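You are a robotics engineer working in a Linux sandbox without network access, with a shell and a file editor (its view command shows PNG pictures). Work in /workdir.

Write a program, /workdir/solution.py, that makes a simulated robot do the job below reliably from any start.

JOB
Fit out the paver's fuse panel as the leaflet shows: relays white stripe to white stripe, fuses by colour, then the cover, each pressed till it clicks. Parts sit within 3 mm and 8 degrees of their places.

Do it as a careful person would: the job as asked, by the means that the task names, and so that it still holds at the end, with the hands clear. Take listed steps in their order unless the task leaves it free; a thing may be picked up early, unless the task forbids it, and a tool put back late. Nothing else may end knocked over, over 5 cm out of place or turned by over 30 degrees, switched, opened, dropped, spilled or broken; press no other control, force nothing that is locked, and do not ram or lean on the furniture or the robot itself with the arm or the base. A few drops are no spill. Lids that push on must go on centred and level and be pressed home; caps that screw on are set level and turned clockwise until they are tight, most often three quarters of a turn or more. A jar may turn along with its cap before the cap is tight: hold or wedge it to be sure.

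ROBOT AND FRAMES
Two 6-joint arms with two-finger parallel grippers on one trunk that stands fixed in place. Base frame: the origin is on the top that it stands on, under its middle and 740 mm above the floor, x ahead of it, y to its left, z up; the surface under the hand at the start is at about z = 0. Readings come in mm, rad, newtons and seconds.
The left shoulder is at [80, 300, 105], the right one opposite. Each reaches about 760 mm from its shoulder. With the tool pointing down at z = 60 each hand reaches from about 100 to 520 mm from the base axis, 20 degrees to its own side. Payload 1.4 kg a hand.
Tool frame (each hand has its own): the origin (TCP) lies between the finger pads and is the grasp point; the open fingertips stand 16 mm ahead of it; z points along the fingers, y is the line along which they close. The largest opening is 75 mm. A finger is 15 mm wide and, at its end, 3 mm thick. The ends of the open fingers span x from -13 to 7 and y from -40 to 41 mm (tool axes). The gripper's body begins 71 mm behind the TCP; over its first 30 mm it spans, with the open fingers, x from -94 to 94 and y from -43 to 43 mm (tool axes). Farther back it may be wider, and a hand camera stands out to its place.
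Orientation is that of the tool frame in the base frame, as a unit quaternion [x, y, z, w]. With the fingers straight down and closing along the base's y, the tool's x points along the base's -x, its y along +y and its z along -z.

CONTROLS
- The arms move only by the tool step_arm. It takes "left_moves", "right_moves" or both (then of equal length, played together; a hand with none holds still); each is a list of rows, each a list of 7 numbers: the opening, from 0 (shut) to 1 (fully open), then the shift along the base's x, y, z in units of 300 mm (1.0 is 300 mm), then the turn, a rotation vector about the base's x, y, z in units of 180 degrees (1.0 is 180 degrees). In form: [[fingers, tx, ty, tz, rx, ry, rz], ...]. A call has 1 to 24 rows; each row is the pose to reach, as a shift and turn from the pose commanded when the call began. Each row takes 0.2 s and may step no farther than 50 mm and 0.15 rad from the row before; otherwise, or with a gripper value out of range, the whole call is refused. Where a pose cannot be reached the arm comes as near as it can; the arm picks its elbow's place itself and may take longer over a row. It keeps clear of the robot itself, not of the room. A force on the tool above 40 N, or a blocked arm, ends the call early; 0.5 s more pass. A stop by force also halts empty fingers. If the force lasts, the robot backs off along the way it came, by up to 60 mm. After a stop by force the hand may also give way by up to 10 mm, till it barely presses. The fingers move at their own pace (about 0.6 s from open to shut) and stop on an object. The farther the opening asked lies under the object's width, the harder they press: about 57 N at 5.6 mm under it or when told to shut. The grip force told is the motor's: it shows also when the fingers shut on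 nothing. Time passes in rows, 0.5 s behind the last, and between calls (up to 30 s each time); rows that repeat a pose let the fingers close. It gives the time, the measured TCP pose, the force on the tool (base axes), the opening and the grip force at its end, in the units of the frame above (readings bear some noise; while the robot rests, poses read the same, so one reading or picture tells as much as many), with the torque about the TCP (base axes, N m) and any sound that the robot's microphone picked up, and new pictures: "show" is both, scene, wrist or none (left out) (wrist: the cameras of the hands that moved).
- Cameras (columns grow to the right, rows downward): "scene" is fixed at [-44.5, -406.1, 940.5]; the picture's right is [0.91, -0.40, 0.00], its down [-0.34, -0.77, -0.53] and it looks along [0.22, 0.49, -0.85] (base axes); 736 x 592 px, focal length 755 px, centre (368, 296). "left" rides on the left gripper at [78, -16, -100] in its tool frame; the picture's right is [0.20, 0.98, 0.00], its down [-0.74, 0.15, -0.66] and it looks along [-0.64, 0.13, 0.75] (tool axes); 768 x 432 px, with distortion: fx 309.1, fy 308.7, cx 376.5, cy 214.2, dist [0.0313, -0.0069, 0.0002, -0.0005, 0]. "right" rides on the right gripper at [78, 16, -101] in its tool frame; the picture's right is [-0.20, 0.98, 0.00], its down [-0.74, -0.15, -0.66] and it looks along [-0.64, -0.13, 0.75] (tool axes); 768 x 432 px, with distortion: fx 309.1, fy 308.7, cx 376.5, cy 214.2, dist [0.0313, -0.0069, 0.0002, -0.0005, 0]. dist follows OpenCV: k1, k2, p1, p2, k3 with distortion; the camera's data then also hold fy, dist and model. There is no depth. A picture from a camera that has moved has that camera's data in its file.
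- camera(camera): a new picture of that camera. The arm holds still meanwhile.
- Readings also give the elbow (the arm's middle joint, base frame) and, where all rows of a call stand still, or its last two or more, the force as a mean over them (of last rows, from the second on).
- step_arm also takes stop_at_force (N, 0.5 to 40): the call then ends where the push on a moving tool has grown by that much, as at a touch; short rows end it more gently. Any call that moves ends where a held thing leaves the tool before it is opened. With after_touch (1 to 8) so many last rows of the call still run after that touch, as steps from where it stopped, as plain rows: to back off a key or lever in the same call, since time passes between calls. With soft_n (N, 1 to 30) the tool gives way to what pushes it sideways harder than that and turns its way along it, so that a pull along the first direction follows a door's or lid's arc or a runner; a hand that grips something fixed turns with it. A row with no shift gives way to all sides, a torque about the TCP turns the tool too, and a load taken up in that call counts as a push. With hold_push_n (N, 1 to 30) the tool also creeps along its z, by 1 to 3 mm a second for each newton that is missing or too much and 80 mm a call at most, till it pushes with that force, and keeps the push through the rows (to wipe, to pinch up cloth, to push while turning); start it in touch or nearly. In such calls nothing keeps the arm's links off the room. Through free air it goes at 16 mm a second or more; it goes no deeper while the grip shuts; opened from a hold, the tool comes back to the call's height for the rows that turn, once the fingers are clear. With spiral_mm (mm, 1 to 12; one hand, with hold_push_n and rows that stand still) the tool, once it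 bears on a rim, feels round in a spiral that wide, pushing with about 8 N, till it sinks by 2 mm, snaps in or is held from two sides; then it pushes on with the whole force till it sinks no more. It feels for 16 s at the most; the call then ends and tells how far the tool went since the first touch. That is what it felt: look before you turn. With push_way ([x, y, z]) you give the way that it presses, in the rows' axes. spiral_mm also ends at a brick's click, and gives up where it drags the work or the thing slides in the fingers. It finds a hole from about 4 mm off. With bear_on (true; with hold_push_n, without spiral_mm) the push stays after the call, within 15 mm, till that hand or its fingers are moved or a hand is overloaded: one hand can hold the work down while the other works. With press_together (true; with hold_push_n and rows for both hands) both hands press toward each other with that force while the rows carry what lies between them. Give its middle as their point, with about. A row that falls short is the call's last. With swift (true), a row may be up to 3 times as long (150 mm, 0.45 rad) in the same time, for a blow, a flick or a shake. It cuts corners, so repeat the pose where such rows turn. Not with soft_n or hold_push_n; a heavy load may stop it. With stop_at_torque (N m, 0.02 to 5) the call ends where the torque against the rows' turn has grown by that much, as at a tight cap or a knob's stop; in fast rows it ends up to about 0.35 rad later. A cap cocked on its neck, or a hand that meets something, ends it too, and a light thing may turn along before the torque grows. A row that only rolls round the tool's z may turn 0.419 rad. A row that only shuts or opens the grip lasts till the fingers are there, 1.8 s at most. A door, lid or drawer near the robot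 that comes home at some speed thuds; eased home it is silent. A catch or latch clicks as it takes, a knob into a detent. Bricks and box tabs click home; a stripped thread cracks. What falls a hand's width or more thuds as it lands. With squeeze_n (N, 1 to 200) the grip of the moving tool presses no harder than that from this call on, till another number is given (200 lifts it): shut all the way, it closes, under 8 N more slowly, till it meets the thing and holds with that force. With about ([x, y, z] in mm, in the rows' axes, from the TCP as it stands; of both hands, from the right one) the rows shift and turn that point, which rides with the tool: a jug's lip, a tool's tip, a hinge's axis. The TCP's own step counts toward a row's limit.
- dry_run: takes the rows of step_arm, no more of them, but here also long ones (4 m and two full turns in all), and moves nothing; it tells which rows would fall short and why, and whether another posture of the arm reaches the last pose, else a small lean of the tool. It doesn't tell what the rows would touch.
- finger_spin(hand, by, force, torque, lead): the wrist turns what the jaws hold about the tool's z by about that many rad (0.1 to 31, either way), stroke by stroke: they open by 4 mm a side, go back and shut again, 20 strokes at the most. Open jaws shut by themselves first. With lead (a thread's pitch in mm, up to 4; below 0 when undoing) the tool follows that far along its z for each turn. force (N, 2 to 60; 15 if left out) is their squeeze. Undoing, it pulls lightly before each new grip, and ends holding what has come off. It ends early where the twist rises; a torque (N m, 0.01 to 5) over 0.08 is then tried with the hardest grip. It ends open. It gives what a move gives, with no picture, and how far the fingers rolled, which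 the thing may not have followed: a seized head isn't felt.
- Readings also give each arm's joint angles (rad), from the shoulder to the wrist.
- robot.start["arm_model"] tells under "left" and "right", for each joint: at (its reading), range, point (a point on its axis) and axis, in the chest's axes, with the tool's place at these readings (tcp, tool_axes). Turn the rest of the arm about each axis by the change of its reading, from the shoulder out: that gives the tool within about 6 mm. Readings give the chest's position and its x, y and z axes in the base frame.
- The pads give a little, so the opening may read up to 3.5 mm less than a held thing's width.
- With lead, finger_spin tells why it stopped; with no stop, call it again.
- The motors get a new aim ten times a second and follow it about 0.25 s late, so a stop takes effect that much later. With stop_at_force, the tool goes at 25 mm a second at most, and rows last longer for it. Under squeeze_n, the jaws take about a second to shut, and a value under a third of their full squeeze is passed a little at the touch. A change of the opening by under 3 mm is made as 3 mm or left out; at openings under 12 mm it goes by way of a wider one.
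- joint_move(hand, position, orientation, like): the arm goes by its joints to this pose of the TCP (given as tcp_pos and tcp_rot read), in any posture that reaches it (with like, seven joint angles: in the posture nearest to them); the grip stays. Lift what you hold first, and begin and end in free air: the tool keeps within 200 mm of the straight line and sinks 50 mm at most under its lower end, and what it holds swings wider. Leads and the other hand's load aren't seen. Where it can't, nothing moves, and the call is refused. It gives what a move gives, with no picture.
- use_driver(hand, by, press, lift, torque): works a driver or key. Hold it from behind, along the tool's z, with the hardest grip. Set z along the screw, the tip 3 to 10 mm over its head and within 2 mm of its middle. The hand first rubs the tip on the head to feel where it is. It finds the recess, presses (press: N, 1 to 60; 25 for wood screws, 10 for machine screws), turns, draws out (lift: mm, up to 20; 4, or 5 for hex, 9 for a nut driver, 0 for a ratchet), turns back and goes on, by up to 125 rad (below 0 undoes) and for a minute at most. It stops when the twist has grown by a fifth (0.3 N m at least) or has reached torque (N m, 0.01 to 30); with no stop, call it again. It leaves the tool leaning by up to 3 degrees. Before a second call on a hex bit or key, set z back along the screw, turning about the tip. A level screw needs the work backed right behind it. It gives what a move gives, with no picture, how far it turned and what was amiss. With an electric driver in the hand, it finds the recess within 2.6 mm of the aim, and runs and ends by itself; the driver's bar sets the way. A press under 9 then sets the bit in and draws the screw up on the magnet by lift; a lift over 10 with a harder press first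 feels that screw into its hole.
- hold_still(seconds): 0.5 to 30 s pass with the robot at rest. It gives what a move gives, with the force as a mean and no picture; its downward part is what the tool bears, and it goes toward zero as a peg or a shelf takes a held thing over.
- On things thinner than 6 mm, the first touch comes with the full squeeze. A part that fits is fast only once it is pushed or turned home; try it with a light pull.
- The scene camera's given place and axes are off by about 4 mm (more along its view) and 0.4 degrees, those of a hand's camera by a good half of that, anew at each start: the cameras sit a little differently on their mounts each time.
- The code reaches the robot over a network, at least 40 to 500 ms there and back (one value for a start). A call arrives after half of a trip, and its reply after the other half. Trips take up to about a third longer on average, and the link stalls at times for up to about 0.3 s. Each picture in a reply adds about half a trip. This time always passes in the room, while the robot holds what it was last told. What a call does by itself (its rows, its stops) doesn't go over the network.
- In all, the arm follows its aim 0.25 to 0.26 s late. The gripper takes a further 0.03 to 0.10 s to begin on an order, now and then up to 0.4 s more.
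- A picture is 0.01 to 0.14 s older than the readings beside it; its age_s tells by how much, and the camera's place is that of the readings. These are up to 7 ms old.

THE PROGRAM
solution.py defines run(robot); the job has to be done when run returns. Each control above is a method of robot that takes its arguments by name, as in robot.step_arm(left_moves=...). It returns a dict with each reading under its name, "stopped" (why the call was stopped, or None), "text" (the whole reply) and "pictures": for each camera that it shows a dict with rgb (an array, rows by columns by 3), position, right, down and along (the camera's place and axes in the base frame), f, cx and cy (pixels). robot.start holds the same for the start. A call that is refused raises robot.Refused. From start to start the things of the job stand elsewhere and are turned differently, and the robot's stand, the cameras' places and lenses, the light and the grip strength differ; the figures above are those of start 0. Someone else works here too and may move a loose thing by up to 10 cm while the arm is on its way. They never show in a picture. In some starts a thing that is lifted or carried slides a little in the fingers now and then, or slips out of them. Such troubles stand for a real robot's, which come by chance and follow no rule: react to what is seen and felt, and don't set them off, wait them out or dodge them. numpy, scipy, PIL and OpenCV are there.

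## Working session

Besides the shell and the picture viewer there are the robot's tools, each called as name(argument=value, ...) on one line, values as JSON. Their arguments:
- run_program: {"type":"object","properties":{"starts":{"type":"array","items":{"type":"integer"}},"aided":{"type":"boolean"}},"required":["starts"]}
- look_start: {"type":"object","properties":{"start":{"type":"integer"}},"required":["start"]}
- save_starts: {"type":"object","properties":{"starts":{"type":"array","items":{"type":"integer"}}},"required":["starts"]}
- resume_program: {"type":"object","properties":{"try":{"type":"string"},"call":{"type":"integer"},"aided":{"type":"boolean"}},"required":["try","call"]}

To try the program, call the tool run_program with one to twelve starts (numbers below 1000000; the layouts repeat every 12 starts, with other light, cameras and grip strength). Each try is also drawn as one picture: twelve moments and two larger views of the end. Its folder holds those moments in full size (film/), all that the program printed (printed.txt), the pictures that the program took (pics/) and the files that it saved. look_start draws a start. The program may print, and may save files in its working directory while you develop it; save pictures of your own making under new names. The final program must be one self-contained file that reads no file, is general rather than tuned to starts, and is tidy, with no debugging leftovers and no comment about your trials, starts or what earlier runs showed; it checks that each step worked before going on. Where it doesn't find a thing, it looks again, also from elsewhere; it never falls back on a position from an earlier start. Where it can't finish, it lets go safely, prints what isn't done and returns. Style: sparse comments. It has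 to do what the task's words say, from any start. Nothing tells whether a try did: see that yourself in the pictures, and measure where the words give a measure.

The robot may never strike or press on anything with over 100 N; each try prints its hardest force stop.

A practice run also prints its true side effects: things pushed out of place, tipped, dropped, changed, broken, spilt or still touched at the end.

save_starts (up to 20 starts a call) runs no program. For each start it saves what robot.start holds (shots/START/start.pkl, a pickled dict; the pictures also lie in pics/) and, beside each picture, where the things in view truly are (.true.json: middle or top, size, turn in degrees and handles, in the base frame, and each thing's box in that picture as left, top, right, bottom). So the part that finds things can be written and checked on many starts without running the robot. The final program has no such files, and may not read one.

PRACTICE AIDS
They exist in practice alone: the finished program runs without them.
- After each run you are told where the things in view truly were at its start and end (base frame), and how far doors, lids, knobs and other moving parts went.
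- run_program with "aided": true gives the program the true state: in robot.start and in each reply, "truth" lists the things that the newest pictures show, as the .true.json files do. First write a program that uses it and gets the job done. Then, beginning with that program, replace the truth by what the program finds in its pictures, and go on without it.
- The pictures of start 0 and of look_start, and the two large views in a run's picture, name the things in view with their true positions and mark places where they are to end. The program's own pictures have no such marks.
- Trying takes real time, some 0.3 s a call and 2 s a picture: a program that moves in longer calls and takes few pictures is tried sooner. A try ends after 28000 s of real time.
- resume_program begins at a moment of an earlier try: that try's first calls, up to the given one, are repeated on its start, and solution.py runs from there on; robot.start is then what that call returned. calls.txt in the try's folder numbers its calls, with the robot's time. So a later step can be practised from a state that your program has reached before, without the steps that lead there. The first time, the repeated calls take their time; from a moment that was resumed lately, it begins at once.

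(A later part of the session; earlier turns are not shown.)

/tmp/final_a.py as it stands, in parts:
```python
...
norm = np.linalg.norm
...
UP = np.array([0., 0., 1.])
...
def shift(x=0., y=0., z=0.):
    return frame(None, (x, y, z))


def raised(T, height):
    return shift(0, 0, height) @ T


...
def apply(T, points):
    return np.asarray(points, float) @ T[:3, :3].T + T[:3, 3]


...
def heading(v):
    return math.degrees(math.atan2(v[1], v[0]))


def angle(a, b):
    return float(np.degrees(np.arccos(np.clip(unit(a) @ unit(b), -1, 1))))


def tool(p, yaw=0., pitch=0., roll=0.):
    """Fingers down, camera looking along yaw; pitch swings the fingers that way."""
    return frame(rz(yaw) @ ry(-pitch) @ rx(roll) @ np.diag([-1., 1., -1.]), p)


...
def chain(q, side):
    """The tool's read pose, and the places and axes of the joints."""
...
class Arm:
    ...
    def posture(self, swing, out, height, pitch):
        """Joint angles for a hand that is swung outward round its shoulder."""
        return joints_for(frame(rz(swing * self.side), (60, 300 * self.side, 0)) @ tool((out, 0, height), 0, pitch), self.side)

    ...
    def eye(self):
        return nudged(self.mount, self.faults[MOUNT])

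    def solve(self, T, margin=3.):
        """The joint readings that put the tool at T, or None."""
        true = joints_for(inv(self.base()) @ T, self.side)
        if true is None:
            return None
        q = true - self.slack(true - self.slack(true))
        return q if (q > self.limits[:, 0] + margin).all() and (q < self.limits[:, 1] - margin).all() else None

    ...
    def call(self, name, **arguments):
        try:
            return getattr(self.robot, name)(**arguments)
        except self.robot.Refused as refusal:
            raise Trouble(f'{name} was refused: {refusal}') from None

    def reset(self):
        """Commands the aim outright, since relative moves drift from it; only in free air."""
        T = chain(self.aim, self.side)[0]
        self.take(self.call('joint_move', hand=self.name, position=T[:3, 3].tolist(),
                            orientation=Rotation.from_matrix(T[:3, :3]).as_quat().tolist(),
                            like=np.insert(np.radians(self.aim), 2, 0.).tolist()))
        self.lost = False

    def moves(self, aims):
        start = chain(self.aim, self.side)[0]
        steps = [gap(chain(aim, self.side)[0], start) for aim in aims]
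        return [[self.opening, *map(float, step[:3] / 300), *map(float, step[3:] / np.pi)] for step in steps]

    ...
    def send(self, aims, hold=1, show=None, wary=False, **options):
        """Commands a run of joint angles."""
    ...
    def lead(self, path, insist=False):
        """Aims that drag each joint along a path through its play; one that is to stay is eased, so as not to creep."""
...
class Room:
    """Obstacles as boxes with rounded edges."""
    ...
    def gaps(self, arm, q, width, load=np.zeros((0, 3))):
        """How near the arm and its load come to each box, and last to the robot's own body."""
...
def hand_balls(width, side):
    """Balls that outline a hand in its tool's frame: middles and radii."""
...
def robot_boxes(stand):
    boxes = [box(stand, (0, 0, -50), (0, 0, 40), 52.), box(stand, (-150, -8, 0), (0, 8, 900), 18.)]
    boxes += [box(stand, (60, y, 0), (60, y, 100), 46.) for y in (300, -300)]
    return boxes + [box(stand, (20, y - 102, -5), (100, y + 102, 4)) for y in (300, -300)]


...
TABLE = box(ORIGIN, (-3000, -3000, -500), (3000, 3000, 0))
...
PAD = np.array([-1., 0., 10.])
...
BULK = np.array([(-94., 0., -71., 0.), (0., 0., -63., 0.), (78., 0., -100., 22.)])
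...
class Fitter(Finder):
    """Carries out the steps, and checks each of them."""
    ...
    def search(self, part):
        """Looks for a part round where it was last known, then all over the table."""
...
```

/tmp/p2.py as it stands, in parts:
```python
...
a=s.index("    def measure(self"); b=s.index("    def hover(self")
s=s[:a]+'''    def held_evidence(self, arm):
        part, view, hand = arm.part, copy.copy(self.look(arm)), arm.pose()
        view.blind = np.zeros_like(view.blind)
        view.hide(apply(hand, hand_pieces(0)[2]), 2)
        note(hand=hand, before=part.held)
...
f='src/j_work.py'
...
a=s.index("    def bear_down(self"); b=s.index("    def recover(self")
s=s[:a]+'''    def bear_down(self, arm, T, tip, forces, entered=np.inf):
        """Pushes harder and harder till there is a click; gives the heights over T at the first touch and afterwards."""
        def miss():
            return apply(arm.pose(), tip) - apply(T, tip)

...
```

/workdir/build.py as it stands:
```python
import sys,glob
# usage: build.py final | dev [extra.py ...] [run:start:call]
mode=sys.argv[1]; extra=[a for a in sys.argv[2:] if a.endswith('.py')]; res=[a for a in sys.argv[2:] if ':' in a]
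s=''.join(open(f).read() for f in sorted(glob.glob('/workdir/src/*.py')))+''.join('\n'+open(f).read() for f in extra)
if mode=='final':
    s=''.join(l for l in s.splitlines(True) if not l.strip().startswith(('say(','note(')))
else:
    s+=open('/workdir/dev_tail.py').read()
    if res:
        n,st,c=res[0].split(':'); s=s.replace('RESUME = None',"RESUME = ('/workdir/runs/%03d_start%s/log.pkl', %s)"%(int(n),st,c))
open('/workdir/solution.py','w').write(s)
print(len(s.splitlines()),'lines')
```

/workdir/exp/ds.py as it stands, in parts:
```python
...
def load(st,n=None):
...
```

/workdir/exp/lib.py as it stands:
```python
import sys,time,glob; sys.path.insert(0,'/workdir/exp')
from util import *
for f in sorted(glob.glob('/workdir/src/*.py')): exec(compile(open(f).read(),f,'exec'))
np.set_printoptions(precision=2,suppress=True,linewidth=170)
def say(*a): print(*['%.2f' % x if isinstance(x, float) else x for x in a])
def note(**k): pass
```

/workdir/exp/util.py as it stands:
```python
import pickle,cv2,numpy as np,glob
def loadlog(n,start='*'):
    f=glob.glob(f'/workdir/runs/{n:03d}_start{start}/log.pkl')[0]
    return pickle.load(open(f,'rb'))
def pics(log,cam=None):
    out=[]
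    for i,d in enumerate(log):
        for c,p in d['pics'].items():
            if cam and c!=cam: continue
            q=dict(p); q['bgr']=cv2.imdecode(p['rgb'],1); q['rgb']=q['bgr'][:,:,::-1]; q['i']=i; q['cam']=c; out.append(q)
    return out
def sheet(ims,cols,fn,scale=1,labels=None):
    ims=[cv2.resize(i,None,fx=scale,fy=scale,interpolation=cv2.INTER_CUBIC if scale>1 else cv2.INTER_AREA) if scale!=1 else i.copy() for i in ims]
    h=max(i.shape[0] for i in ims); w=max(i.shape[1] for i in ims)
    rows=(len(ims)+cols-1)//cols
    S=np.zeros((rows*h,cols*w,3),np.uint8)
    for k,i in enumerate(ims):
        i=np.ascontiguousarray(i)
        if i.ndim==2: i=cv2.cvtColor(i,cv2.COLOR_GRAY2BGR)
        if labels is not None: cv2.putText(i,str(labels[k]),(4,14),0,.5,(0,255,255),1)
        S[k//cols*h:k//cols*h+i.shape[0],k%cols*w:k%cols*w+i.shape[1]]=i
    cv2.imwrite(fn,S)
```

```bash
cd /workdir; cat > exp/g1.py <<'E'
def run(robot):
    import pickle, re
    b = Fitter(robot)
    for arm in b.arms:
        arm.reset(); arm.opening = .4; arm.faults[:] = 0
        arm.send(arm.lead([arm.posture(0, 200, 205, 12)]), hold=2)
        arm.send(arm.lead([arm.posture(65, 290, 220, 17)]), hold=2)
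    rng = np.random.default_rng(int(abs(robot.start['left_tcp_pos'][0] * 1000 + robot.start['right_tcp_pos'][2] * 10)))
    data = []
    room = Room([TABLE] + robot_boxes(np.eye(4)))
    for arm in b.arms:
        home = arm.aim
        arm.send(arm.lead([arm.posture(-10, 260, 200, 5)]), hold=2)
        arm.send(arm.lead([arm.posture(-50, 300, 190, 5)]), hold=2)
        arm.reset()
        n = 0
        while n < 700:
            if rng.uniform() < .5:
                p = np.array([27, -175, 4]) + rng.uniform(-1, 1, 3) * (25, 25, 0)
            else:
                p = rng.uniform((-10, -300, 2), (230, 300, 30))
            T = tool(p, rng.uniform(0, 360), rng.uniform(-42, 45), rng.normal(0, 20)) @ shift(*-PAD)
            if (apply(T, BULK[:, :3])[:, 2] - BULK[:, 3]).min() < 3: continue
            qs = [arm.solve(raised(T, h), 1.) for h in np.linspace(66, 0, 12)]
            if any(q is None for q in qs): continue
            g = room.gaps(arm, qs[-1], 30)[1:]
            if g.min() < -12 or (g.min() > 45 and qs[-1][2] < 130 and rng.uniform() < .9): continue
            rows = list(np.linspace(arm.aim, qs[0], 13)[1:-1]) + qs
            if max(norm(m[4:]) for m in arm.moves(rows)) > .95: continue
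            try:
                text = arm.call('dry_run', **{arm.name + '_moves': arm.moves(rows)})['text']
            except Trouble as e:
                continue
            data.append((arm.side, np.array(rows), text)); n += 1
        arm.send(arm.lead([arm.posture(-10, 260, 200, 5)]), hold=2)
        arm.send([home], hold=2)
    pickle.dump(data, open('guard.pkl', 'wb'))
E
python3 build.py dev exp/g1.py
```

```text
2145 lines
```

run_program(starts=[62,50,38,26], aided=true)

```text
start 62: the program ran to its end; ended at 423 s after 1416 calls; force stops 0; side effects: none; picture: runs/022_start62/film.png
truly, at the start (base frame, mm): orange fuse middle [215.0, -106.0, 22.0], turned -90.0 degrees; yellow fuse middle [255.0, -65.0, 4.0], turned -101.0 degrees; green fuse middle [103.0, -62.0, 4.0], turned 96.0 degrees; blue fuse middle [27.0, -175.0, 4.0], turned 49.0 degrees; green fuse middle [303.0, -222.0, 4.0], turned 35.0 degrees; red fuse middle [143.0, -172.0, 4.0], turned -84.0 degrees; grey relay middle [176.0, 208.0, 14.0], turned -14.0 degrees; brown relay middle [141.0, -8.0, 14.0], turned -2.0 degrees; grey relay middle [237.0, 142.0, 14.0], turned -165.0 degrees; fuse panel cover middle [393.0, 310.0, 18.0], turned -28.0 degrees; fuse panel leaflet middle [535.0, -32.0, 133.0], turned -110.0 degrees; contact cleaner can middle [665.0, 550.0, 99.0], turned -70.0 degrees; terminals box middle [665.0, -430.0, 30.0], turned -95.0 degrees
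truly, at the end (base frame, mm): orange fuse middle [215.0, -106.0, 22.0], turned -90.0 degrees; yellow fuse middle [255.0, -65.0, 4.0], turned -101.0 degrees; green fuse middle [103.0, -62.0, 4.0], turned 96.0 degrees; blue fuse middle [27.0, -175.0, 4.0], turned 49.0 degrees; green fuse middle [303.0, -222.0, 4.0], turned 35.0 degrees; red fuse middle [143.0, -172.0, 4.0], turned -84.0 degrees; grey relay middle [176.0, 208.0, 14.0], turned -14.0 degrees; brown relay middle [141.0, -8.0, 14.0], turned -2.0 degrees; grey relay middle [237.0, 142.0, 14.0], turned -165.0 degrees; fuse panel cover middle [393.0, 310.0, 18.0], turned -28.0 degrees

calls 1417 pics 3 cpu 22

start 50: the program ran to its end; ended at 520 s after 1416 calls; force stops 0; side effects: none; picture: runs/022_start50/film.png
truly, at the start (base frame, mm): orange fuse middle [215.0, -106.0, 22.0], turned -90.0 degrees; yellow fuse middle [255.0, -65.0, 4.0], turned -101.0 degrees; green fuse middle [103.0, -62.0, 4.0], turned 96.0 degrees; blue fuse middle [27.0, -175.0, 4.0], turned 49.0 degrees; green fuse middle [303.0, -222.0, 4.0], turned 35.0 degrees; red fuse middle [143.0, -172.0, 4.0], turned -84.0 degrees; grey relay middle [176.0, 208.0, 14.0], turned -14.0 degrees; brown relay middle [141.0, -8.0, 14.0], turned -2.0 degrees; grey relay middle [237.0, 142.0, 14.0], turned -165.0 degrees; fuse panel cover middle [393.0, 310.0, 18.0], turned -28.0 degrees; fuse panel leaflet middle [535.0, -32.0, 133.0], turned -110.0 degrees; contact cleaner can middle [665.0, 550.0, 99.0], turned -70.0 degrees; terminals box middle [665.0, -430.0, 30.0], turned -95.0 degrees
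truly, at the end (base frame, mm): orange fuse middle [215.0, -106.0, 22.0], turned -90.0 degrees; yellow fuse middle [255.0, -65.0, 4.0], turned -101.0 degrees; green fuse middle [103.0, -62.0, 4.0], turned 96.0 degrees; blue fuse middle [27.0, -175.0, 4.0], turned 49.0 degrees; green fuse middle [303.0, -222.0, 4.0], turned 35.0 degrees; red fuse middle [143.0, -172.0, 4.0], turned -84.0 degrees; grey relay middle [176.0, 208.0, 14.0], turned -14.0 degrees; brown relay middle [141.0, -8.0, 14.0], turned -2.0 degrees; grey relay middle [237.0, 142.0, 14.0], turned -165.0 degrees; fuse panel cover middle [393.0, 310.0, 18.0], turned -28.0 degrees

calls 1417 pics 3 cpu 23

start 38: the program ran to its end; ended at 199 s after 1416 calls; force stops 0; side effects: none; picture: runs/022_start38/film.png
truly, at the start (base frame, mm): orange fuse middle [215.0, -106.0, 22.0], turned -90.0 degrees; yellow fuse middle [255.0, -65.0, 4.0], turned -101.0 degrees; green fuse middle [103.0, -62.0, 4.0], turned 96.0 degrees; blue fuse middle [27.0, -175.0, 4.0], turned 49.0 degrees; green fuse middle [303.0, -222.0, 4.0], turned 35.0 degrees; red fuse middle [143.0, -172.0, 4.0], turned -84.0 degrees; grey relay middle [176.0, 208.0, 14.0], turned -14.0 degrees; brown relay middle [141.0, -8.0, 14.0], turned -2.0 degrees; grey relay middle [237.0, 142.0, 14.0], turned -165.0 degrees; fuse panel cover middle [393.0, 310.0, 18.0], turned -28.0 degrees; fuse panel leaflet middle [535.0, -32.0, 133.0], turned -110.0 degrees; contact cleaner can middle [665.0, 550.0, 99.0], turned -70.0 degrees; terminals box middle [665.0, -430.0, 30.0], turned -95.0 degrees
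truly, at the end (base frame, mm): orange fuse middle [215.0, -106.0, 22.0], turned -90.0 degrees; yellow fuse middle [255.0, -65.0, 4.0], turned -101.0 degrees; green fuse middle [103.0, -62.0, 4.0], turned 96.0 degrees; blue fuse middle [27.0, -175.0, 4.0], turned 49.0 degrees; green fuse middle [303.0, -222.0, 4.0], turned 35.0 degrees; red fuse middle [143.0, -172.0, 4.0], turned -84.0 degrees; grey relay middle [176.0, 208.0, 14.0], turned -14.0 degrees; brown relay middle [141.0, -8.0, 14.0], turned -2.0 degrees; grey relay middle [237.0, 142.0, 14.0], turned -165.0 degrees; fuse panel cover middle [393.0, 310.0, 18.0], turned -28.0 degrees

calls 1417 pics 3 cpu 22

start 26: the program ran to its end; ended at 532 s after 1416 calls; force stops 0; side effects: none; picture: runs/022_start26/film.png
truly, at the start (base frame, mm): orange fuse middle [215.0, -106.0, 22.0], turned -90.0 degrees; yellow fuse middle [255.0, -65.0, 4.0], turned -101.0 degrees; green fuse middle [103.0, -62.0, 4.0], turned 96.0 degrees; blue fuse middle [27.0, -175.0, 4.0], turned 49.0 degrees; green fuse middle [303.0, -222.0, 4.0], turned 35.0 degrees; red fuse middle [143.0, -172.0, 4.0], turned -84.0 degrees; grey relay middle [176.0, 208.0, 14.0], turned -14.0 degrees; brown relay middle [141.0, -8.0, 14.0], turned -2.0 degrees; grey relay middle [237.0, 142.0, 14.0], turned -165.0 degrees; fuse panel cover middle [393.0, 310.0, 18.0], turned -28.0 degrees; fuse panel leaflet middle [535.0, -32.0, 133.0], turned -110.0 degrees; contact cleaner can middle [665.0, 550.0, 99.0], turned -70.0 degrees; terminals box middle [665.0, -430.0, 30.0], turned -95.0 degrees
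truly, at the end (base frame, mm): orange fuse middle [215.0, -106.0, 22.0], turned -90.0 degrees; yellow fuse middle [255.0, -65.0, 4.0], turned -101.0 degrees; green fuse middle [103.0, -62.0, 4.0], turned 96.0 degrees; blue fuse middle [27.0, -175.0, 4.0], turned 49.0 degrees; green fuse middle [303.0, -222.0, 4.0], turned 35.0 degrees; red fuse middle [143.0, -172.0, 4.0], turned -84.0 degrees; grey relay middle [176.0, 208.0, 14.0], turned -14.0 degrees; brown relay middle [141.0, -8.0, 14.0], turned -2.0 degrees; grey relay middle [237.0, 142.0, 14.0], turned -165.0 degrees; fuse panel cover middle [393.0, 310.0, 18.0], turned -28.0 degrees

calls 1417 pics 3 cpu 22
```

```bash
cd /workdir; cat > exp/g2.py <<'E'
exec(open('/workdir/exp/lib.py').read())
import re,pickle,collections
D=[x for f in sorted(glob.glob('/workdir/runs/022_start*/guard.pkl')) for x in pickle.load(open(f,'rb'))]
def parse(t):
    m=re.search(r'\(row (\d+): ([^;]*);',t)
    return (int(m.group(1))-1,m.group(2)) if m else (None,'ok')
if sys.argv[0].endswith('g2.py'):
    C=collections.Counter()
    for side,rows,t in D:
        k,why=parse(t); p=apply(chain(rows[-1],side)[0],PAD)
        near=abs(p[0]-27)<26 and abs(p[1]+175)<26
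        C[side,near,why,None if k is None else k>=11]+=1
    for k,v in sorted(C.items(),key=str): print(k,v)
    for side in (1,-1):
        ok=[(rows[-1]) for s,rows,t in D if s==side and parse(t)[0] is None and norm(apply(chain(rows[-1],side)[0],PAD)[:2]-(27,-175))<14]
        print(side,len(ok))
        for q in ok[:25]:
            T=chain(q,side)[0]; print('  ',apply(T,PAD).round(),'q',q.round(),'z',T[:3,2],'closing %.0f'%(heading(T[:3,1])%180),'roll %.0f'%(90-angle(T[:3,1],UP)))
E
python3 exp/g2.py
```

```text
(-1, np.False_, "the arm would meet the robot's body", False) 46
(-1, np.False_, "the arm would meet the robot's body", True) 136
(-1, np.False_, 'ok', None) 944
(-1, np.True_, "the arm would meet the robot's body", False) 447
(-1, np.True_, "the arm would meet the robot's body", True) 899
(-1, np.True_, 'ok', None) 328
(1, np.False_, "the arm would meet the robot's body", False) 56
(1, np.False_, "the arm would meet the robot's body", True) 245
(1, np.False_, 'ok', None) 1589
(1, np.False_, 'the arm would meet the other arm', True) 1
(1, np.True_, "the arm would meet the robot's body", True) 655
(1, np.True_, 'ok', None) 254
1 39
   [  18. -165.    4.] q [81. 35. 94. 38. 65. 97.] z [-0.39 -0.27 -0.88] closing 105 roll -10
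   [  20. -170.    4.] q [ 78.  32. 110.  11.  55.  97.] z [-0.49 -0.48 -0.73] closing 108 roll -23
   [  32. -163.    4.] q [ 89.  25. 104.  17.  70. -31.] z [-0.33 -0.52 -0.79] closing 145 roll 2
   [  22. -162.    4.] q [ 82.  29. 106.  24.  68. 101.] z [-0.33 -0.39 -0.86] closing 109 roll -17
   [  16. -171.    4.] q [ 82.  29. 106.  21.  68. 102.] z [-0.33 -0.42 -0.85] closing 109 roll -19
   [  15. -175.    4.] q [ 88.  29.  99.  31.  84. 102.] z [-0.1  -0.35 -0.93] closing 105 roll -19
   [  35. -165.    4.] q [ 84.  26. 106.  19.  54. -70.] z [-0.55 -0.45 -0.71] closing 113 roll 16
   [  18. -175.    4.] q [ 90.  24. 111.   4.  70. -27.] z [-0.34 -0.62 -0.71] closing 147 roll 4
   [  36. -168.    4.] q [ 91.  21. 116.  10.  98.  96.] z [ 0.13 -0.54 -0.83] closing 96 roll -34
   [  27. -166.    4.] q [84. 32. 95. 37. 77. 98.] z [-0.2  -0.28 -0.94] closing 104 roll -14
   [  35. -165.    4.] q [ 76.  35. 101.  30.  55. 105.] z [-0.5  -0.34 -0.8 ] closing 116 roll -6
   [  22. -164.    4.] q [ 87.  23. 114.  10.  57. -78.] z [-0.53 -0.49 -0.7 ] closing 104 roll 26
   [  22. -180.    4.] q [ 89.  23. 116.  -4.  85.  42.] z [-0.08 -0.7  -0.71] closing 31 roll -31
   [  17. -177.    4.] q [ 90.  25. 109.  12.  64. -72.] z [-0.44 -0.5  -0.74] closing 108 roll 25
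   [  21. -163.    4.] q [ 90.  18. 127. -10.  65. -81.] z [-0.43 -0.63 -0.64] closing 101 roll 40
   [  22. -169.    4.] q [  90.   30.   95.   40.   64. -114.] z [-0.43 -0.24 -0.87] closing 67 roll 24
   [  27. -175.    4.] q [ 90.  28. 101.  18.  85.  28.] z [-0.09 -0.54 -0.83] closing 22 roll -19
   [  33. -166.    4.] q [75. 40. 93. 36. 50. 91.] z [-0.58 -0.3  -0.76] closing 105 roll -10
   [  32. -168.    4.] q [ 87.  24. 111.   6.  67. -27.] z [-0.36 -0.6  -0.71] closing 148 roll 1
   [  34. -169.    4.] q [ 85.  28. 102.  22.  57. -66.] z [-0.51 -0.43 -0.74] closing 115 roll 13
   [  19. -168.    4.] q [ 88.  24. 111.   7.  64. -37.] z [-0.42 -0.57 -0.71] closing 138 roll 5
   [  25. -167.    4.] q [ 91.  21. 117.   1.  72. -46.] z [-0.32 -0.62 -0.71] closing 133 roll 18
   [  20. -173.    4.] q [ 86.  28. 104.  19.  54. -67.] z [-0.56 -0.44 -0.7 ] closing 113 roll 15
   [  35. -165.    4.] q [ 79.  31. 101.  26.  67.  82.] z [-0.33 -0.4  -0.85] closing 93 roll -24
   [  30. -171.    4.] q [ 80.  30. 106.  20.  64.  98.] z [-0.36 -0.43 -0.83] closing 108 roll -20
-1 27
   [  24. -162.    4.] q [ 91.  -6. 139.  56.  88.  36.] z [-0.03 -0.16 -0.99] closing 145 roll -4
   [  37. -182.    4.] q [ 90.   1. 136.  62.  75. -34.] z [-0.26 -0.32 -0.91] closing 30 roll 23
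   [  37. -171.    4.] q [ 75.  18. 129.  67.  66. -24.] z [-0.52 -0.39 -0.76] closing 175 roll 32
   [  27. -176.    4.] q [119. -20. 147.  53.  92. -34.] z [ 0.03  0.01 -1.  ] closing 63 roll -1
   [  17. -174.    4.] q [ 86.  16. 129.  66.  79.  27.] z [-0.22 -0.5  -0.84] closing 148 roll -5
   [  36. -165.    4.] q [ 67.   8. 137.  59.  64.  -2.] z [-0.54 -0.15 -0.83] closing 148 roll 25
   [  21. -164.    4.] q [ 98. -16. 144.  53.  74. -42.] z [-0.26 -0.06 -0.96] closing 51 roll 12
   [  22. -164.    4.] q [113. -13. 142.  54. 103.  34.] z [ 0.23  0.04 -0.97] closing 169 roll -13
   [  35. -164.    4.] q [ 87.  -2. 137.  60.  90.  48.] z [-0.01 -0.26 -0.96] closing 130 roll -11
   [  14. -171.    4.] q [110. -14. 143.  60.  77. -75.] z [-0.16 -0.21 -0.96] closing 96 roll 11
   [  23. -170.    4.] q [ 91.   6. 133.  61.  84.  20.] z [-0.1  -0.34 -0.93] closing 160 roll -1
   [  22. -164.    4.] q [116. -25. 149.  50.  90. -39.] z [-0.05  0.09 -0.99] closing 65 roll -3
   [  31. -174.    4.] q [ 83.  18. 127.  68.  71. -20.] z [-0.4  -0.47 -0.79] closing 0 roll 27
   [  34. -164.    4.] q [111. -17. 145.  54.  88. -46.] z [-0.02 -0.04 -1.  ] closing 67 roll 2
   [  38. -167.    4.] q [ 63.  19. 132.  67.  73.  42.] z [-0.53 -0.38 -0.76] closing 110 roll -14
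   [  26. -164.    4.] q [100. -13. 142.  57.  75. -61.] z [-0.24 -0.15 -0.96] closing 72 roll 13
   [  29. -172.    4.] q [ 89.  10. 131.  63.  84.  20.] z [-0.11 -0.41 -0.91] closing 158 roll -3
   [  19. -185.    4.] q [112. -11. 142.  59.  81. -46.] z [-0.08 -0.21 -0.97] closing 67 roll 13
   [  36. -171.    4.] q [ 87.  -5. 139.  60.  69. -51.] z [-0.37 -0.21 -0.91] closing 47 roll 24
   [  27. -165.    4.] q [122. -16. 145.  58. 117.  76.] z [ 0.45  0.14 -0.88] closing 135 roll -14
   [  28. -162.    4.] q [ 79. -11. 144.  52.  76.  19.] z [-0.25 -0.03 -0.97] closing 148 roll 12
   [  25. -168.    4.] q [111. -11. 141.  65. 108. 102.] z [ 0.38 -0.12 -0.92] closing 99 roll -11
   [  37. -168.    4.] q [ 76.  16. 129.  66.  79.  27.] z [-0.31 -0.44 -0.84] closing 138 roll -5
   [  23. -162.    4.] q [ 72.   4. 138.  57.  67.  13.] z [-0.46 -0.17 -0.87] closing 142 roll 16
   [  24. -162.    4.] q [ 91.  -6. 139.  56.  88.  36.] z [-0.03 -0.16 -0.99] closing 145 roll -4
```

```bash
cd /workdir; cat > exp/g3.py <<'E'
exec(open('/workdir/exp/g2.py').read())
B=[];F=[]
for side,rows,t in D:
    k,why=parse(t)
    if k is None: F.append((side,rows[-1]))
    elif k>=12 and 'body' in why: B.append((side,(rows[k]+rows[k-1])/2))
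    if k is not None and k>=1: F.append((side,rows[k-1]))
def prep(L):
    # mirrored so that the arm is always the left one; link frames
    Ts=[];P=[];S=[];Q=[]
    for side,q in L:
        T,places,axes=chain(q,side); Ts.append(T); P.append(places); S.append(side); Q.append(q)
    return np.array(Ts),np.array(P),np.array(S),np.array(Q)
def seg(p,a,b):
    d=b-a; t=np.clip(((p-a)*d).sum(-1)/(d*d).sum(-1),0,1); return norm(p-a-t[...,None]*d,axis=-1)
def segseg(a,b,c,d,n=25):
    t=np.linspace(0,1,n)[:,None,None]; return seg(a+t*(b-a),c,d).min(0)
def feats(T,P,S,Q):
    tp=lambda v: T[:,:3,:3]@np.array(v,float)+T[:,:3,3] if np.ndim(v)==1 else np.einsum('nij,nj->ni',T[:,:3,:3],v)+T[:,:3,3]
    n=len(S); z=np.zeros(n)
    arm={'fore':(P[:,2],P[:,3]),'link4':(P[:,3],P[:,4]),'hand':(P[:,4],tp((-44,0,-70))),'tcp':(tp((-44,0,-70)),tp((0,0,16))),
         'rail':(tp((-44,-55,-80)),tp((-44,55,-80))),'cam':(tp((-20,0,-100)),tp(np.c_[z+78,-16*S,z-100]))}
    body={'mast':(np.zeros((n,3)),np.zeros((n,3))+(0,0,900)),'own':(np.c_[z+60,300*S,z],np.c_[z+60,300*S,z+105]),'oth':(np.c_[z+60,-300*S,z],np.c_[z+60,-300*S,z+105]),'upper':(P[:,1],P[:,2])}
    return {(a,b):segseg(*arm[a],*body[b]) for a in arm for b in body if (a,b)!=('fore','upper')}
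if sys.argv[0].endswith('g3.py'):
    b=prep(B); f=prep(F); fb=feats(*b); ff=feats(*f)
    print(len(B),len(F))
    for k in fb:
        lo=np.percentile(ff[k],[0,.2,1]); print(k,'feasible min',lo.round(),'boundary within 3/6/12 of it',[(fb[k]<lo[1]+d).sum() for d in (3,6,12)])
E
python3 exp/g3.py; python3 -c "import torch" 2>&1 | tail -1; python3 -c "import matplotlib" 2>&1 | tail -1
```

```text
1876 5600
('fore', 'mast') feasible min [ 6. 15. 26.] boundary within 3/6/12 of it [np.int64(0), np.int64(0), np.int64(0)]
('fore', 'own') feasible min [ 95. 113. 145.] boundary within 3/6/12 of it [np.int64(1), np.int64(1), np.int64(1)]
('fore', 'oth') feasible min [173. 199. 216.] boundary within 3/6/12 of it [np.int64(7), np.int64(11), np.int64(26)]
('link4', 'mast') feasible min [ 6. 15. 26.] boundary within 3/6/12 of it [np.int64(0), np.int64(0), np.int64(0)]
('link4', 'own') feasible min [ 91. 109. 130.] boundary within 3/6/12 of it [np.int64(1), np.int64(1), np.int64(5)]
('link4', 'oth') feasible min [145. 156. 169.] boundary within 3/6/12 of it [np.int64(9), np.int64(18), np.int64(42)]
('link4', 'upper') feasible min [ 77.  94. 112.] boundary within 3/6/12 of it [np.int64(1), np.int64(1), np.int64(4)]
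('hand', 'mast') feasible min [11. 26. 34.] boundary within 3/6/12 of it [np.int64(0), np.int64(0), np.int64(0)]
('hand', 'own') feasible min [ 94. 108. 122.] boundary within 3/6/12 of it [np.int64(1), np.int64(1), np.int64(10)]
('hand', 'oth') feasible min [ 97. 112. 122.] boundary within 3/6/12 of it [np.int64(20), np.int64(28), np.int64(69)]
('hand', 'upper') feasible min [ 77.  91. 104.] boundary within 3/6/12 of it [np.int64(1), np.int64(2), np.int64(18)]
('tcp', 'mast') feasible min [42. 52. 56.] boundary within 3/6/12 of it [np.int64(3), np.int64(7), np.int64(15)]
('tcp', 'own') feasible min [ 72.  90. 104.] boundary within 3/6/12 of it [np.int64(7), np.int64(10), np.int64(28)]
('tcp', 'oth') feasible min [ 70.  86. 106.] boundary within 3/6/12 of it [np.int64(11), np.int64(13), np.int64(16)]
('tcp', 'upper') feasible min [67. 88. 96.] boundary within 3/6/12 of it [np.int64(8), np.int64(19), np.int64(81)]
('rail', 'mast') feasible min [ 9. 19. 26.] boundary within 3/6/12 of it [np.int64(0), np.int64(0), np.int64(0)]
('rail', 'own') feasible min [65. 69. 77.] boundary within 3/6/12 of it [np.int64(16), np.int64(30), np.int64(74)]
('rail', 'oth') feasible min [67. 79. 88.] boundary within 3/6/12 of it [np.int64(34), np.int64(48), np.int64(94)]
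('rail', 'upper') feasible min [47. 51. 59.] boundary within 3/6/12 of it [np.int64(18), np.int64(31), np.int64(66)]
('cam', 'mast') feasible min [25. 37. 47.] boundary within 3/6/12 of it [np.int64(4), np.int64(12), np.int64(18)]
('cam', 'own') feasible min [77. 79. 85.] boundary within 3/6/12 of it [np.int64(18), np.int64(35), np.int64(73)]
('cam', 'oth') feasible min [ 87.  97. 123.] boundary within 3/6/12 of it [np.int64(1), np.int64(3), np.int64(5)]
('cam', 'upper') feasible min [54. 61. 67.] boundary within 3/6/12 of it [np.int64(23), np.int64(57), np.int64(98)]
ModuleNotFoundError: No module named 'torch'
ModuleNotFoundError: No module named 'matplotlib'
```

```bash
cd /workdir; cat > exp/g4.py <<'E'
exec(open('/workdir/exp/g3.py').read())
b=prep(B); f=prep(F); fb=feats(*b); ff=feats(*f)
for side in (1,-1):
    m=(f[2]==side)&(ff['fore','mast']<45)
    print(side,m.sum())
    for i in np.flatnonzero(m)[:8]: print('  ',f[3][i].round(),f[1][i][2:5].round().tolist(),f[0][i][:3,3].round())
# scatter pictures: knuckle/wrist position
def plot(items,fn):
    ims=[]
    for title,fx,fy,bx,by in items:
        im=np.full((400,400,3),255,np.uint8); X=np.r_[fx,bx];Y=np.r_[fy,by]
        x0,x1,y0,y1=X.min(),X.max(),Y.min(),Y.max()
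        for xs,ys,c in((fx,fy,(0,170,0)),(bx,by,(0,0,255))):
            for x,y in zip(xs,ys): cv2.circle(im,(int(10+380*(x-x0)/(x1-x0)),int(390-370*(y-y0)/(y1-y0))),1,c,-1)
        cv2.putText(im,'%s x %.0f..%.0f y %.0f..%.0f'%(title,x0,x1,y0,y1),(3,12),0,.4,(0,0,0),1); ims.append(im)
    sheet(ims,4,fn)
items=[]
for side in (1,-1):
    m=f[2]==side; n=b[2]==side
    for name,k in (('knuckle',3),('wrist',4)):
        items.append((name+' xy',f[1][m,k,0],f[1][m,k,1],b[1][n,k,0],b[1][n,k,1]))
    items.append(('q1 q2',f[3][m,1],f[3][m,2],b[3][n,1],b[3][n,2]))
    items.append(('q0 q1',f[3][m,0],f[3][m,1],b[3][n,0],b[3][n,1]))
plot(items,'v/a.png')
E
python3 exp/g4.py
```

```text
1 23
   [95.  8. 96. 86. 95.  0.] [[55.0, 242.0, 366.0], [36.0, -9.0, 364.0], [37.0, 4.0, 291.0]] [ 57.  74. 136.]
   [ 98.   6. 105.  83. 105. -11.] [[53.0, 253.0, 368.0], [16.0, 5.0, 336.0], [19.0, 23.0, 264.0]] [ 82.  95. 121.]
   [100.   5. 105.  85. 104. -18.] [[53.0, 260.0, 368.0], [11.0, 13.0, 341.0], [14.0, 32.0, 270.0]] [ 80. 103. 128.]
   [100.   2. 113.  85.  98. -34.] [[55.0, 270.0, 369.0], [14.0, 27.0, 317.0], [18.0, 53.0, 247.0]] [ 81. 135. 110.]
   [ 99.  -2. 102.  83. 101. -11.] [[58.0, 288.0, 369.0], [20.0, 39.0, 382.0], [21.0, 44.0, 308.0]] [ 69.  91. 150.]
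   [101.  -1. 112.  77. 114. -16.] [[57.0, 285.0, 369.0], [9.0, 39.0, 338.0], [11.0, 49.0, 264.0]] [100.  95. 124.]
   [ 97.   8. 103.  84. 106. -12.] [[53.0, 243.0, 366.0], [22.0, -5.0, 332.0], [24.0, 16.0, 261.0]] [ 88.  93. 121.]
   [100.   9. 103.  77. 112.  -8.] [[49.0, 239.0, 366.0], [7.0, -7.0, 327.0], [9.0, 5.0, 254.0]] [ 87.  62. 111.]
-1 201
   [ 97.   3. 107.  87. 106.  57.] [[56.0, -267.0, 369.0], [24.0, -18.0, 339.0], [27.0, -40.0, 269.0]] [  48. -112.  114.]
   [ 95.   5. 100.  82.  98.  -4.] [[56.0, -257.0, 368.0], [35.0, -6.0, 361.0], [35.0, -16.0, 288.0]] [ 66. -78. 131.]
   [ 94.  15.  96.  87.  97. -17.] [[54.0, -210.0, 359.0], [37.0, 40.0, 327.0], [38.0, 17.0, 257.0]] [ 76. -72. 115.]
   [ 96.   3. 109.  83.  93. -14.] [[56.0, -264.0, 369.0], [30.0, -17.0, 330.0], [32.0, -36.0, 259.0]] [  61. -119.  111.]
   [ 99.   5. 102.  87. 108.  40.] [[53.0, -255.0, 368.0], [16.0, -7.0, 351.0], [18.0, -25.0, 279.0]] [ 55. -96. 126.]
   [102.   4. 109.  84.  96. -33.] [[52.0, -262.0, 368.0], [1.0, -18.0, 327.0], [5.0, -39.0, 256.0]] [  63. -111.  111.]
   [ 94.   8.  99.  84.  97. -27.] [[56.0, -244.0, 367.0], [40.0, 7.0, 353.0], [41.0, -7.0, 281.0]] [ 86. -72. 128.]
   [ 95.   8. 104.  84. 107.  20.] [[55.0, -244.0, 366.0], [31.0, 4.0, 329.0], [33.0, -16.0, 258.0]] [ 75. -98. 113.]
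```

View /workdir/v/a.png

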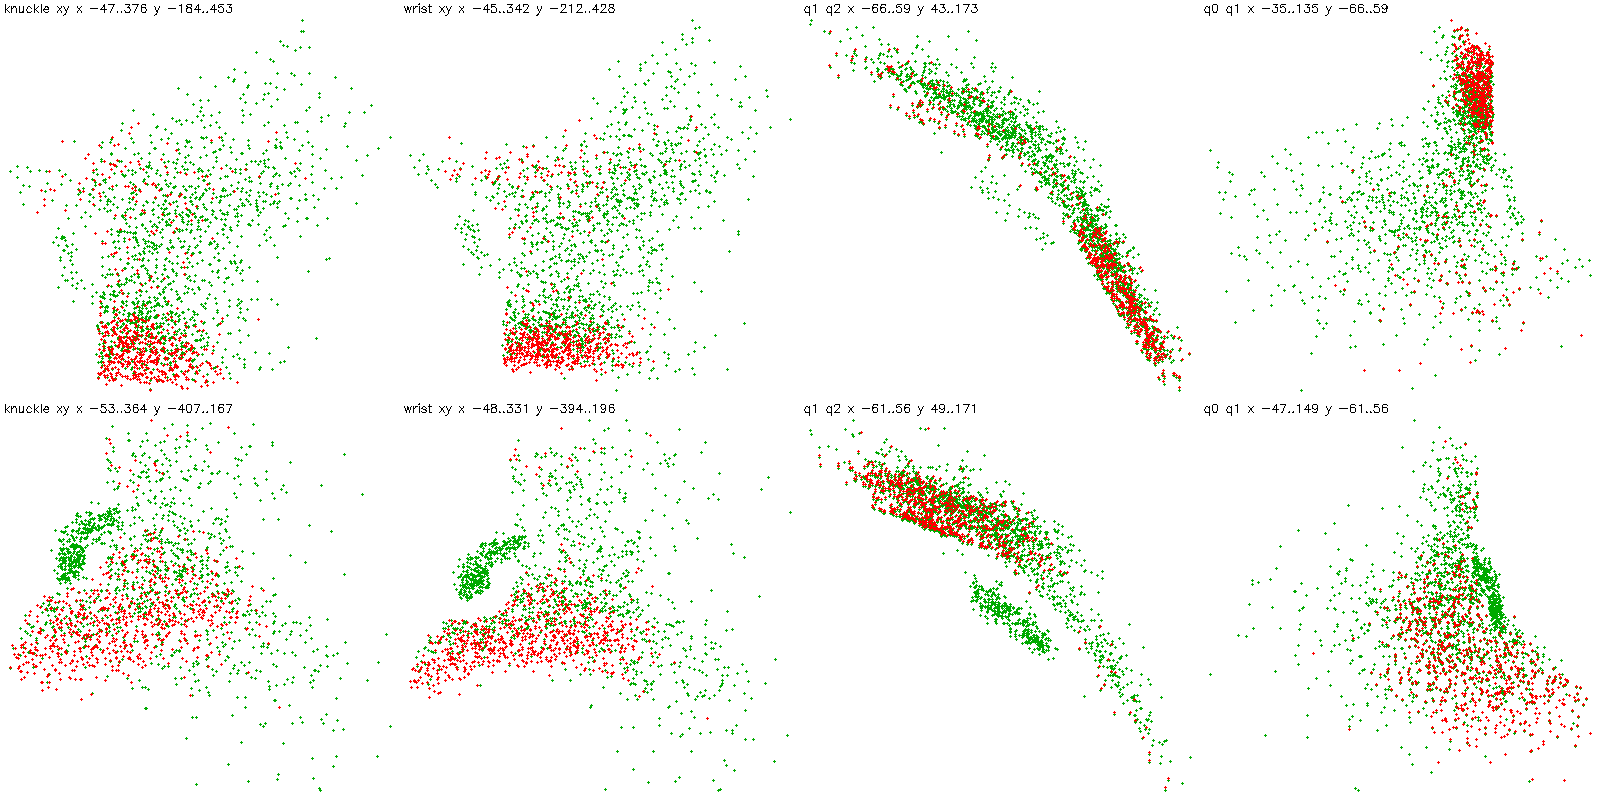

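```bash
cd /workdir; cat > exp/g5.py <<'E'
exec(open('/workdir/exp/g4.py').read().split('for side in (1,-1):')[0]); exec('def plot'+open('/workdir/exp/g4.py').read().split('def plot')[1].split('items=[]')[0])
F2=[]
for side,rows,t in D:
    k,why=parse(t)
    if k is None: F2.append((side,rows[-1]))
    elif k>=13: F2.append((side,rows[k-2]))
f=prep(F2)
def local(X,what):
    # nearest approach: give the obstacle's axis point in the tool frame
    T,P,S,Q=X; z=np.zeros(len(S))
    p={'oth':np.c_[z+60,-300*S,z+70],'own':np.c_[z+60,300*S,z+70]}[what]
    return np.einsum('nji,nj->ni',T[:,:3,:3],p-T[:,:3,3])*np.c_[z+1,S,z+1]
items=[]
for what in('oth','own'):
    lf,lb=local(f,what),local(b,what)
    cut=lambda l:norm(l-(-30,0,-80),axis=1)<240
    m,n=cut(lf),cut(lb)
    for i,j in((0,1),(0,2),(1,2)): items.append((what+' %d%d'%(i,j),lf[m,i],lf[m,j],lb[n,i],lb[n,j]))
    items.append(('tcp',f[0][m,0,3],f[0][m,1,3]*f[2][m],b[0][n,0,3],b[0][n,1,3]*b[2][n]))
plot(items,'v/a.png')
E
python3 exp/g5.py
```

```text
(no output)
```

View /workdir/v/a.png

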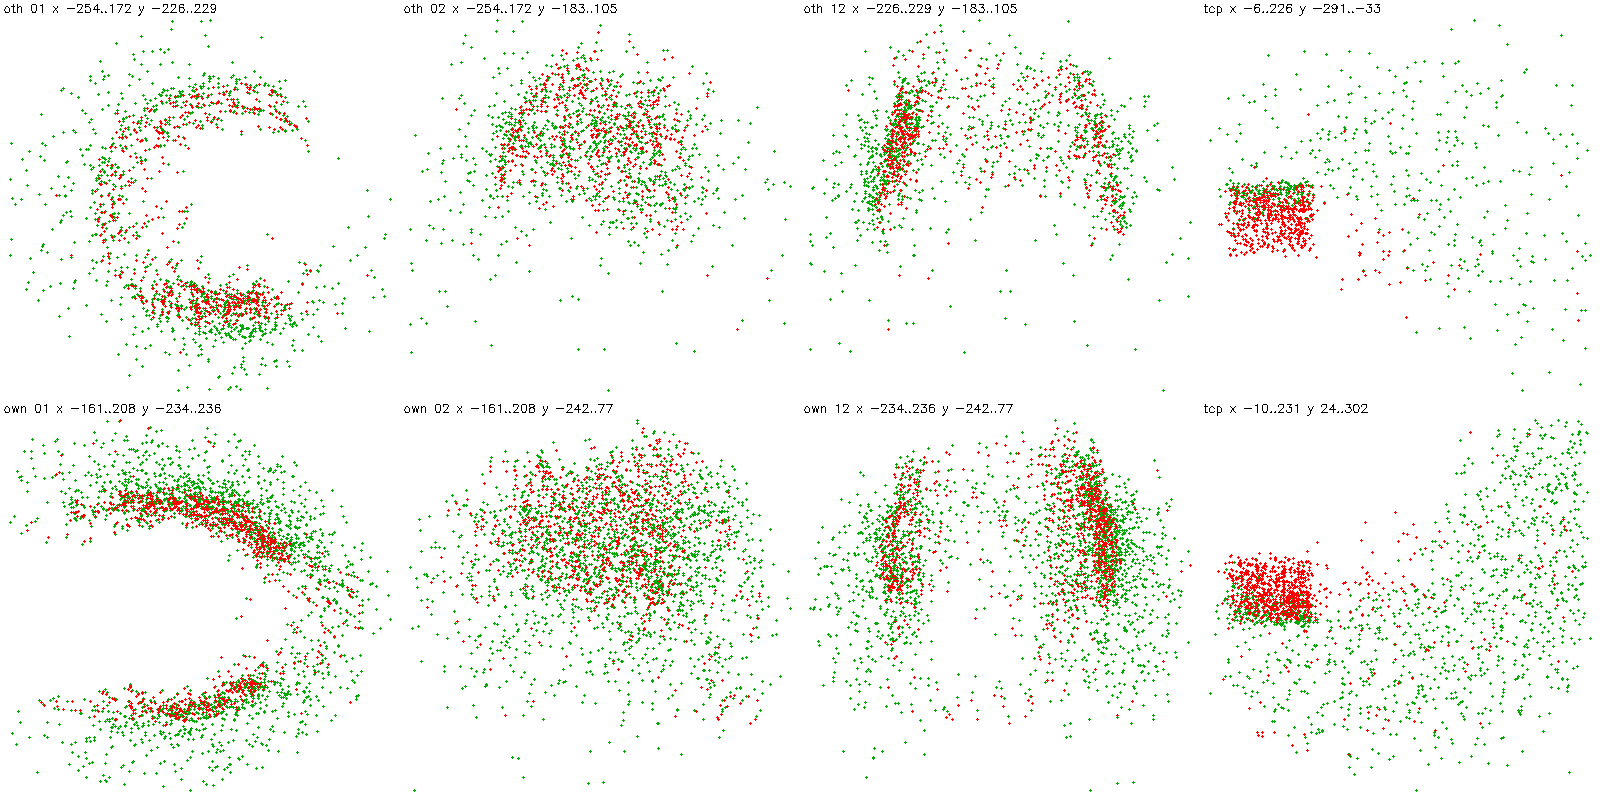

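```bash
cd /workdir; cat > exp/g6.py <<'E'
exec(open('/workdir/exp/g5.py').read().split('def local')[0])
from scipy.optimize import least_squares
def boxd(p,c,h):
    o=np.abs(p-c)-h; return norm(np.maximum(o,0),axis=-1)+np.minimum(o.max(-1),0)
def pts(X,W):
    T,P,S,Q=X; bl=np.array([hand_balls(W,s) for s in S])
    return np.einsum('nij,nkj->nki',T[:,:3,:3],bl[...,:3])+T[:,None,:3,3],bl[...,3]
def dist(X,pr,v,split=False):
    T,P,S,Q=X; p,r=pr; hx,hy,top,m,rb,ru,rt,ht=v[:8]
    pa=p*1; pa[...,1]=np.abs(pa[...,1])
    d=[boxd(pa,np.array([60,300,0]),np.array([hx,hy,top]))-m, seg(pa,np.array([60,300,0.]),np.array([60,300,100.]))-rb,
       seg(p,P[:,None,1],P[:,None,2])-ru, seg(p,np.array([0,0,-50.]),np.array([0,0,ht]))-rt]
    d=np.array(d)-r
    return d if split else d.min((0,2))
if sys.argv[0].endswith('g6.py'):
  for W in (30,75):
    pb,pf=pts(b,W),pts(f,W)
    res=lambda v: np.r_[dist(b,pb,v),np.minimum(dist(f,pf,v),0)]
    s=least_squares(res,[40,100,50,8,50,34,50,40],loss='soft_l1',f_scale=3,diff_step=1e-3,max_nfev=25)
    db,df=dist(b,pb,s.x),dist(f,pf,s.x)
    print(W,s.x.round(1),'boundary',np.percentile(db,[1,5,25,50,75,95,99]).round(1),'feasible',np.percentile(df,[.2,1,5]).round(1))
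    d=dist(b,pb,s.x,True); k=d.min(2).argmin(0); j=d.min(0).argmin(1)
    for kk in range(4): print('  body',kk,(k==kk).sum(),np.percentile(db[k==kk],[5,25,50,75,95]).round(1) if (k==kk).any() else '')
    bl=hand_balls(W,1)
    for jj in np.unique(j):
        if (j==jj).sum()>15: print('  ball',bl[jj],(j==jj).sum(),np.percentile(db[j==jj],[5,50,95]).round(1))
E
python3 exp/g6.py
```

```text
30 [ 31.2 113.8  57.9  -2.7  58.3  40.9  45.2  53.5] boundary [-9.1 -3.4 -1.3  0.3  2.1  5.6 13.2] feasible [-10.5  -4.8  -0.8]
  body 0 1677 [-3.3 -1.3  0.3  1.9  4.2]
  body 1 27 [-1.6 -0.9  0.5  2.7  5.7]
  body 2 90 [-6.2 -1.8  2.1  4.5  7.5]
  body 3 82 [-3.8  0.6  3.   8.6 21.7]
  ball [ -9. -15.  16.   0.] 158 [-3.  -0.3  2.4]
  ball [-9. 18. 16.  0.] 32 [-2.4  0.3  2.5]
  ball [ -9. -18.  16.   0.] 104 [-3.1  0.2  3. ]
  ball [ -1.5 -15.   16.    0. ] 25 [-1.5  1.4  3.8]
  ball [-1.5 18.  16.   0. ] 31 [-2.4  0.5  2.5]
  ball [ -1.5 -18.   16.    0. ] 24 [-2.5 -0.3  2.5]
  ball [ 6. 15. 16.  0.] 89 [-1.9  1.4  3.2]
  ball [  6. -15.  16.   0.] 86 [-2.1  1.5  6.2]
  ball [ 6. 18. 16.  0.] 48 [-2.1  0.5  7.2]
  ball [  6. -18.  16.   0.] 79 [-1.9  1.2  5.5]
  ball [-14.52 -15.    10.     0.  ] 19 [-3.5  0.3  3.4]
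  ball [-14.52 -19.68  10.     0.  ] 40 [-3.6 -0.7  5.4]
  ball [  6.   -19.68  10.     0.  ] 18 [-2.6  0.1  3.2]
  ball [-20.96 -15.     3.     0.  ] 21 [-2.3  0.7  2.5]
  ball [-20.96 -21.64   3.     0.  ] 48 [-4.5 -1.   3.4]
  ball [ 6.   21.64  3.    0.  ] 20 [-2.2  0.3  7.8]
  ball [  6.   -21.64   3.     0.  ] 16 [-2.1  0.6  2.6]
  ball [-29.24 -15.    -6.     0.  ] 20 [-3.5 -2.   1. ]
  ball [-29.24  24.16  -6.     0.  ] 22 [-3.   0.2  2.6]
  ball [-29.24 -24.16  -6.     0.  ] 67 [-4.6 -1.3  2.9]
  ball [ -5.75 -24.16  -6.     0.  ] 16 [-2.7 -1.4  0.1]
  ball [ 6.   24.16 -6.    0.  ] 29 [-3.2  0.3  4.1]
  ball [  6.   -24.16  -6.     0.  ] 34 [-2.4  0.2  3.3]
  ball [-40.28  27.52 -18.     0.  ] 31 [-3.  -0.6 11.6]
  ball [-40.28 -27.52 -18.     0.  ] 53 [-2.   0.4  2.5]
  ball [  6.    27.52 -18.     0.  ] 48 [-2.7  0.4  3.4]
  ball [  6.   -27.52 -18.     0.  ] 52 [-2.3  0.7  4.4]
  ball [-53.16 -31.44 -32.     0.  ] 23 [-2.2  0.9  9.4]
  ball [ -5.83 -31.44 -32.     0.  ] 20 [-1.1  0.9  4. ]
  ball [  6.    31.44 -32.     0.  ] 46 [-2.3  0.8  4.1]
  ball [  6.   -31.44 -32.     0.  ] 29 [-1.7  1.   4.3]
  ball [  6.    35.36 -46.     0.  ] 17 [1.6 3.5 7.3]
  ball [-11. -46. -84.  18.] 19 [-3.  -0.2  4.9]
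  ball [-11.  46. -84.  18.] 20 [-3.9  3.2  5.7]
  ball [  78.  -16. -100.   22.] 126 [-10.8  -1.1   6.9]
75 [ 73.7 141.5 109.7 -51.2  61.1  41.9  38.1  74.1] boundary [-10.6  -5.4  -2.1   0.8   4.4  12.   16.9] feasible [-9.6 -5.1 -1.9]
  body 0 1414 [-5.5 -2.3  0.4  3.7 10.7]
  body 1 242 [-4.2 -1.5  1.6  4.9 12.1]
  body 2 115 [-6.8 -1.3  2.2  4.8 12.9]
  body 3 105 [-5.8 -0.4  6.4 11.7 16.7]
  ball [ -9.  -37.5  16.    0. ] 134 [-5.5  1.2 12.2]
  ball [-9.  40.5 16.   0. ] 32 [-3.9  2.4  5.7]
  ball [ -9.  -40.5  16.    0. ] 69 [-7.  -2.1  4.5]
  ball [ -1.5 -37.5  16.    0. ] 24 [-2.1  2.2  9. ]
  ball [ -1.5 -40.5  16.    0. ] 38 [-7.4 -2.1  2. ]
  ball [ 6.  37.5 16.   0. ] 67 [-3.2  2.8 12.5]
  ball [  6.  -37.5  16.    0. ] 55 [-2.4  2.7 18.8]
  ball [ 6.  40.5 16.   0. ] 38 [-5.5  0.3  5.7]
  ball [  6.  -40.5  16.    0. ] 83 [-5.6  2.3 12.1]
  ball [-14.52 -37.5   10.     0.  ] 17 [-1.4  2.9 14.6]
  ball [-14.52  42.18  10.     0.  ] 21 [-2.   3.5  8.6]
  ball [-14.52 -42.18  10.     0.  ] 19 [-5.5 -2.1  3.2]
  ball [  6.   -42.18  10.     0.  ] 24 [-4.   0.6  9.5]
  ball [-20.96 -37.5    3.     0.  ] 24 [-4.1  0.9 12.7]
  ball [-20.96 -44.14   3.     0.  ] 39 [-4.4 -1.2  2.1]
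  ball [-29.24 -37.5   -6.     0.  ] 19 [-1.2  4.3  9.3]
  ball [-29.24  46.66  -6.     0.  ] 16 [-4.6  1.5 11.7]
  ball [-29.24 -46.66  -6.     0.  ] 49 [-5.1 -1.3  4.6]
  ball [ 6.   46.66 -6.    0.  ] 16 [-3.8 -0.2  7.9]
  ball [  6.   -46.66  -6.     0.  ] 28 [-4.9  0.7  9.4]
  ball [-40.28  50.02 -18.     0.  ] 23 [-4.5  0.6 12.8]
  ball [-40.28 -50.02 -18.     0.  ] 78 [-4.7  0.7  7.5]
  ball [  6.    50.02 -18.     0.  ] 32 [-3.1 -0.1  7.5]
  ball [  6.   -50.02 -18.     0.  ] 42 [-5.1 -0.9  8.6]
  ball [-53.16 -53.94 -32.     0.  ] 22 [-2.4  0.1  6.6]
  ball [ -5.83 -53.94 -32.     0.  ] 19 [-4.2 -1.3  0.9]
  ball [  6.    53.94 -32.     0.  ] 54 [-3.1  1.7  9. ]
  ball [  6.   -53.94 -32.     0.  ] 51 [-4.5  0.7  7.8]
  ball [-66.04 -57.86 -46.     0.  ] 22 [-3.2  1.4 13.9]
  ball [  6.    57.86 -46.     0.  ] 30 [-1.2  2.3  6.7]
  ball [  6.   -57.86 -46.     0.  ] 25 [-2.4  3.1 12.4]
  ball [  6.   60.5 -62.    0. ] 24 [-3.9  4.1 12.2]
  ball [-78. -46. -84.  18.] 27 [-5.3  2.9 11.9]
  ball [-11.  46. -84.  18.] 17 [-4.9  0.4  5.5]
  ball [  78.  -16. -100.   22.] 191 [-12.1   1.5  13.8]
```

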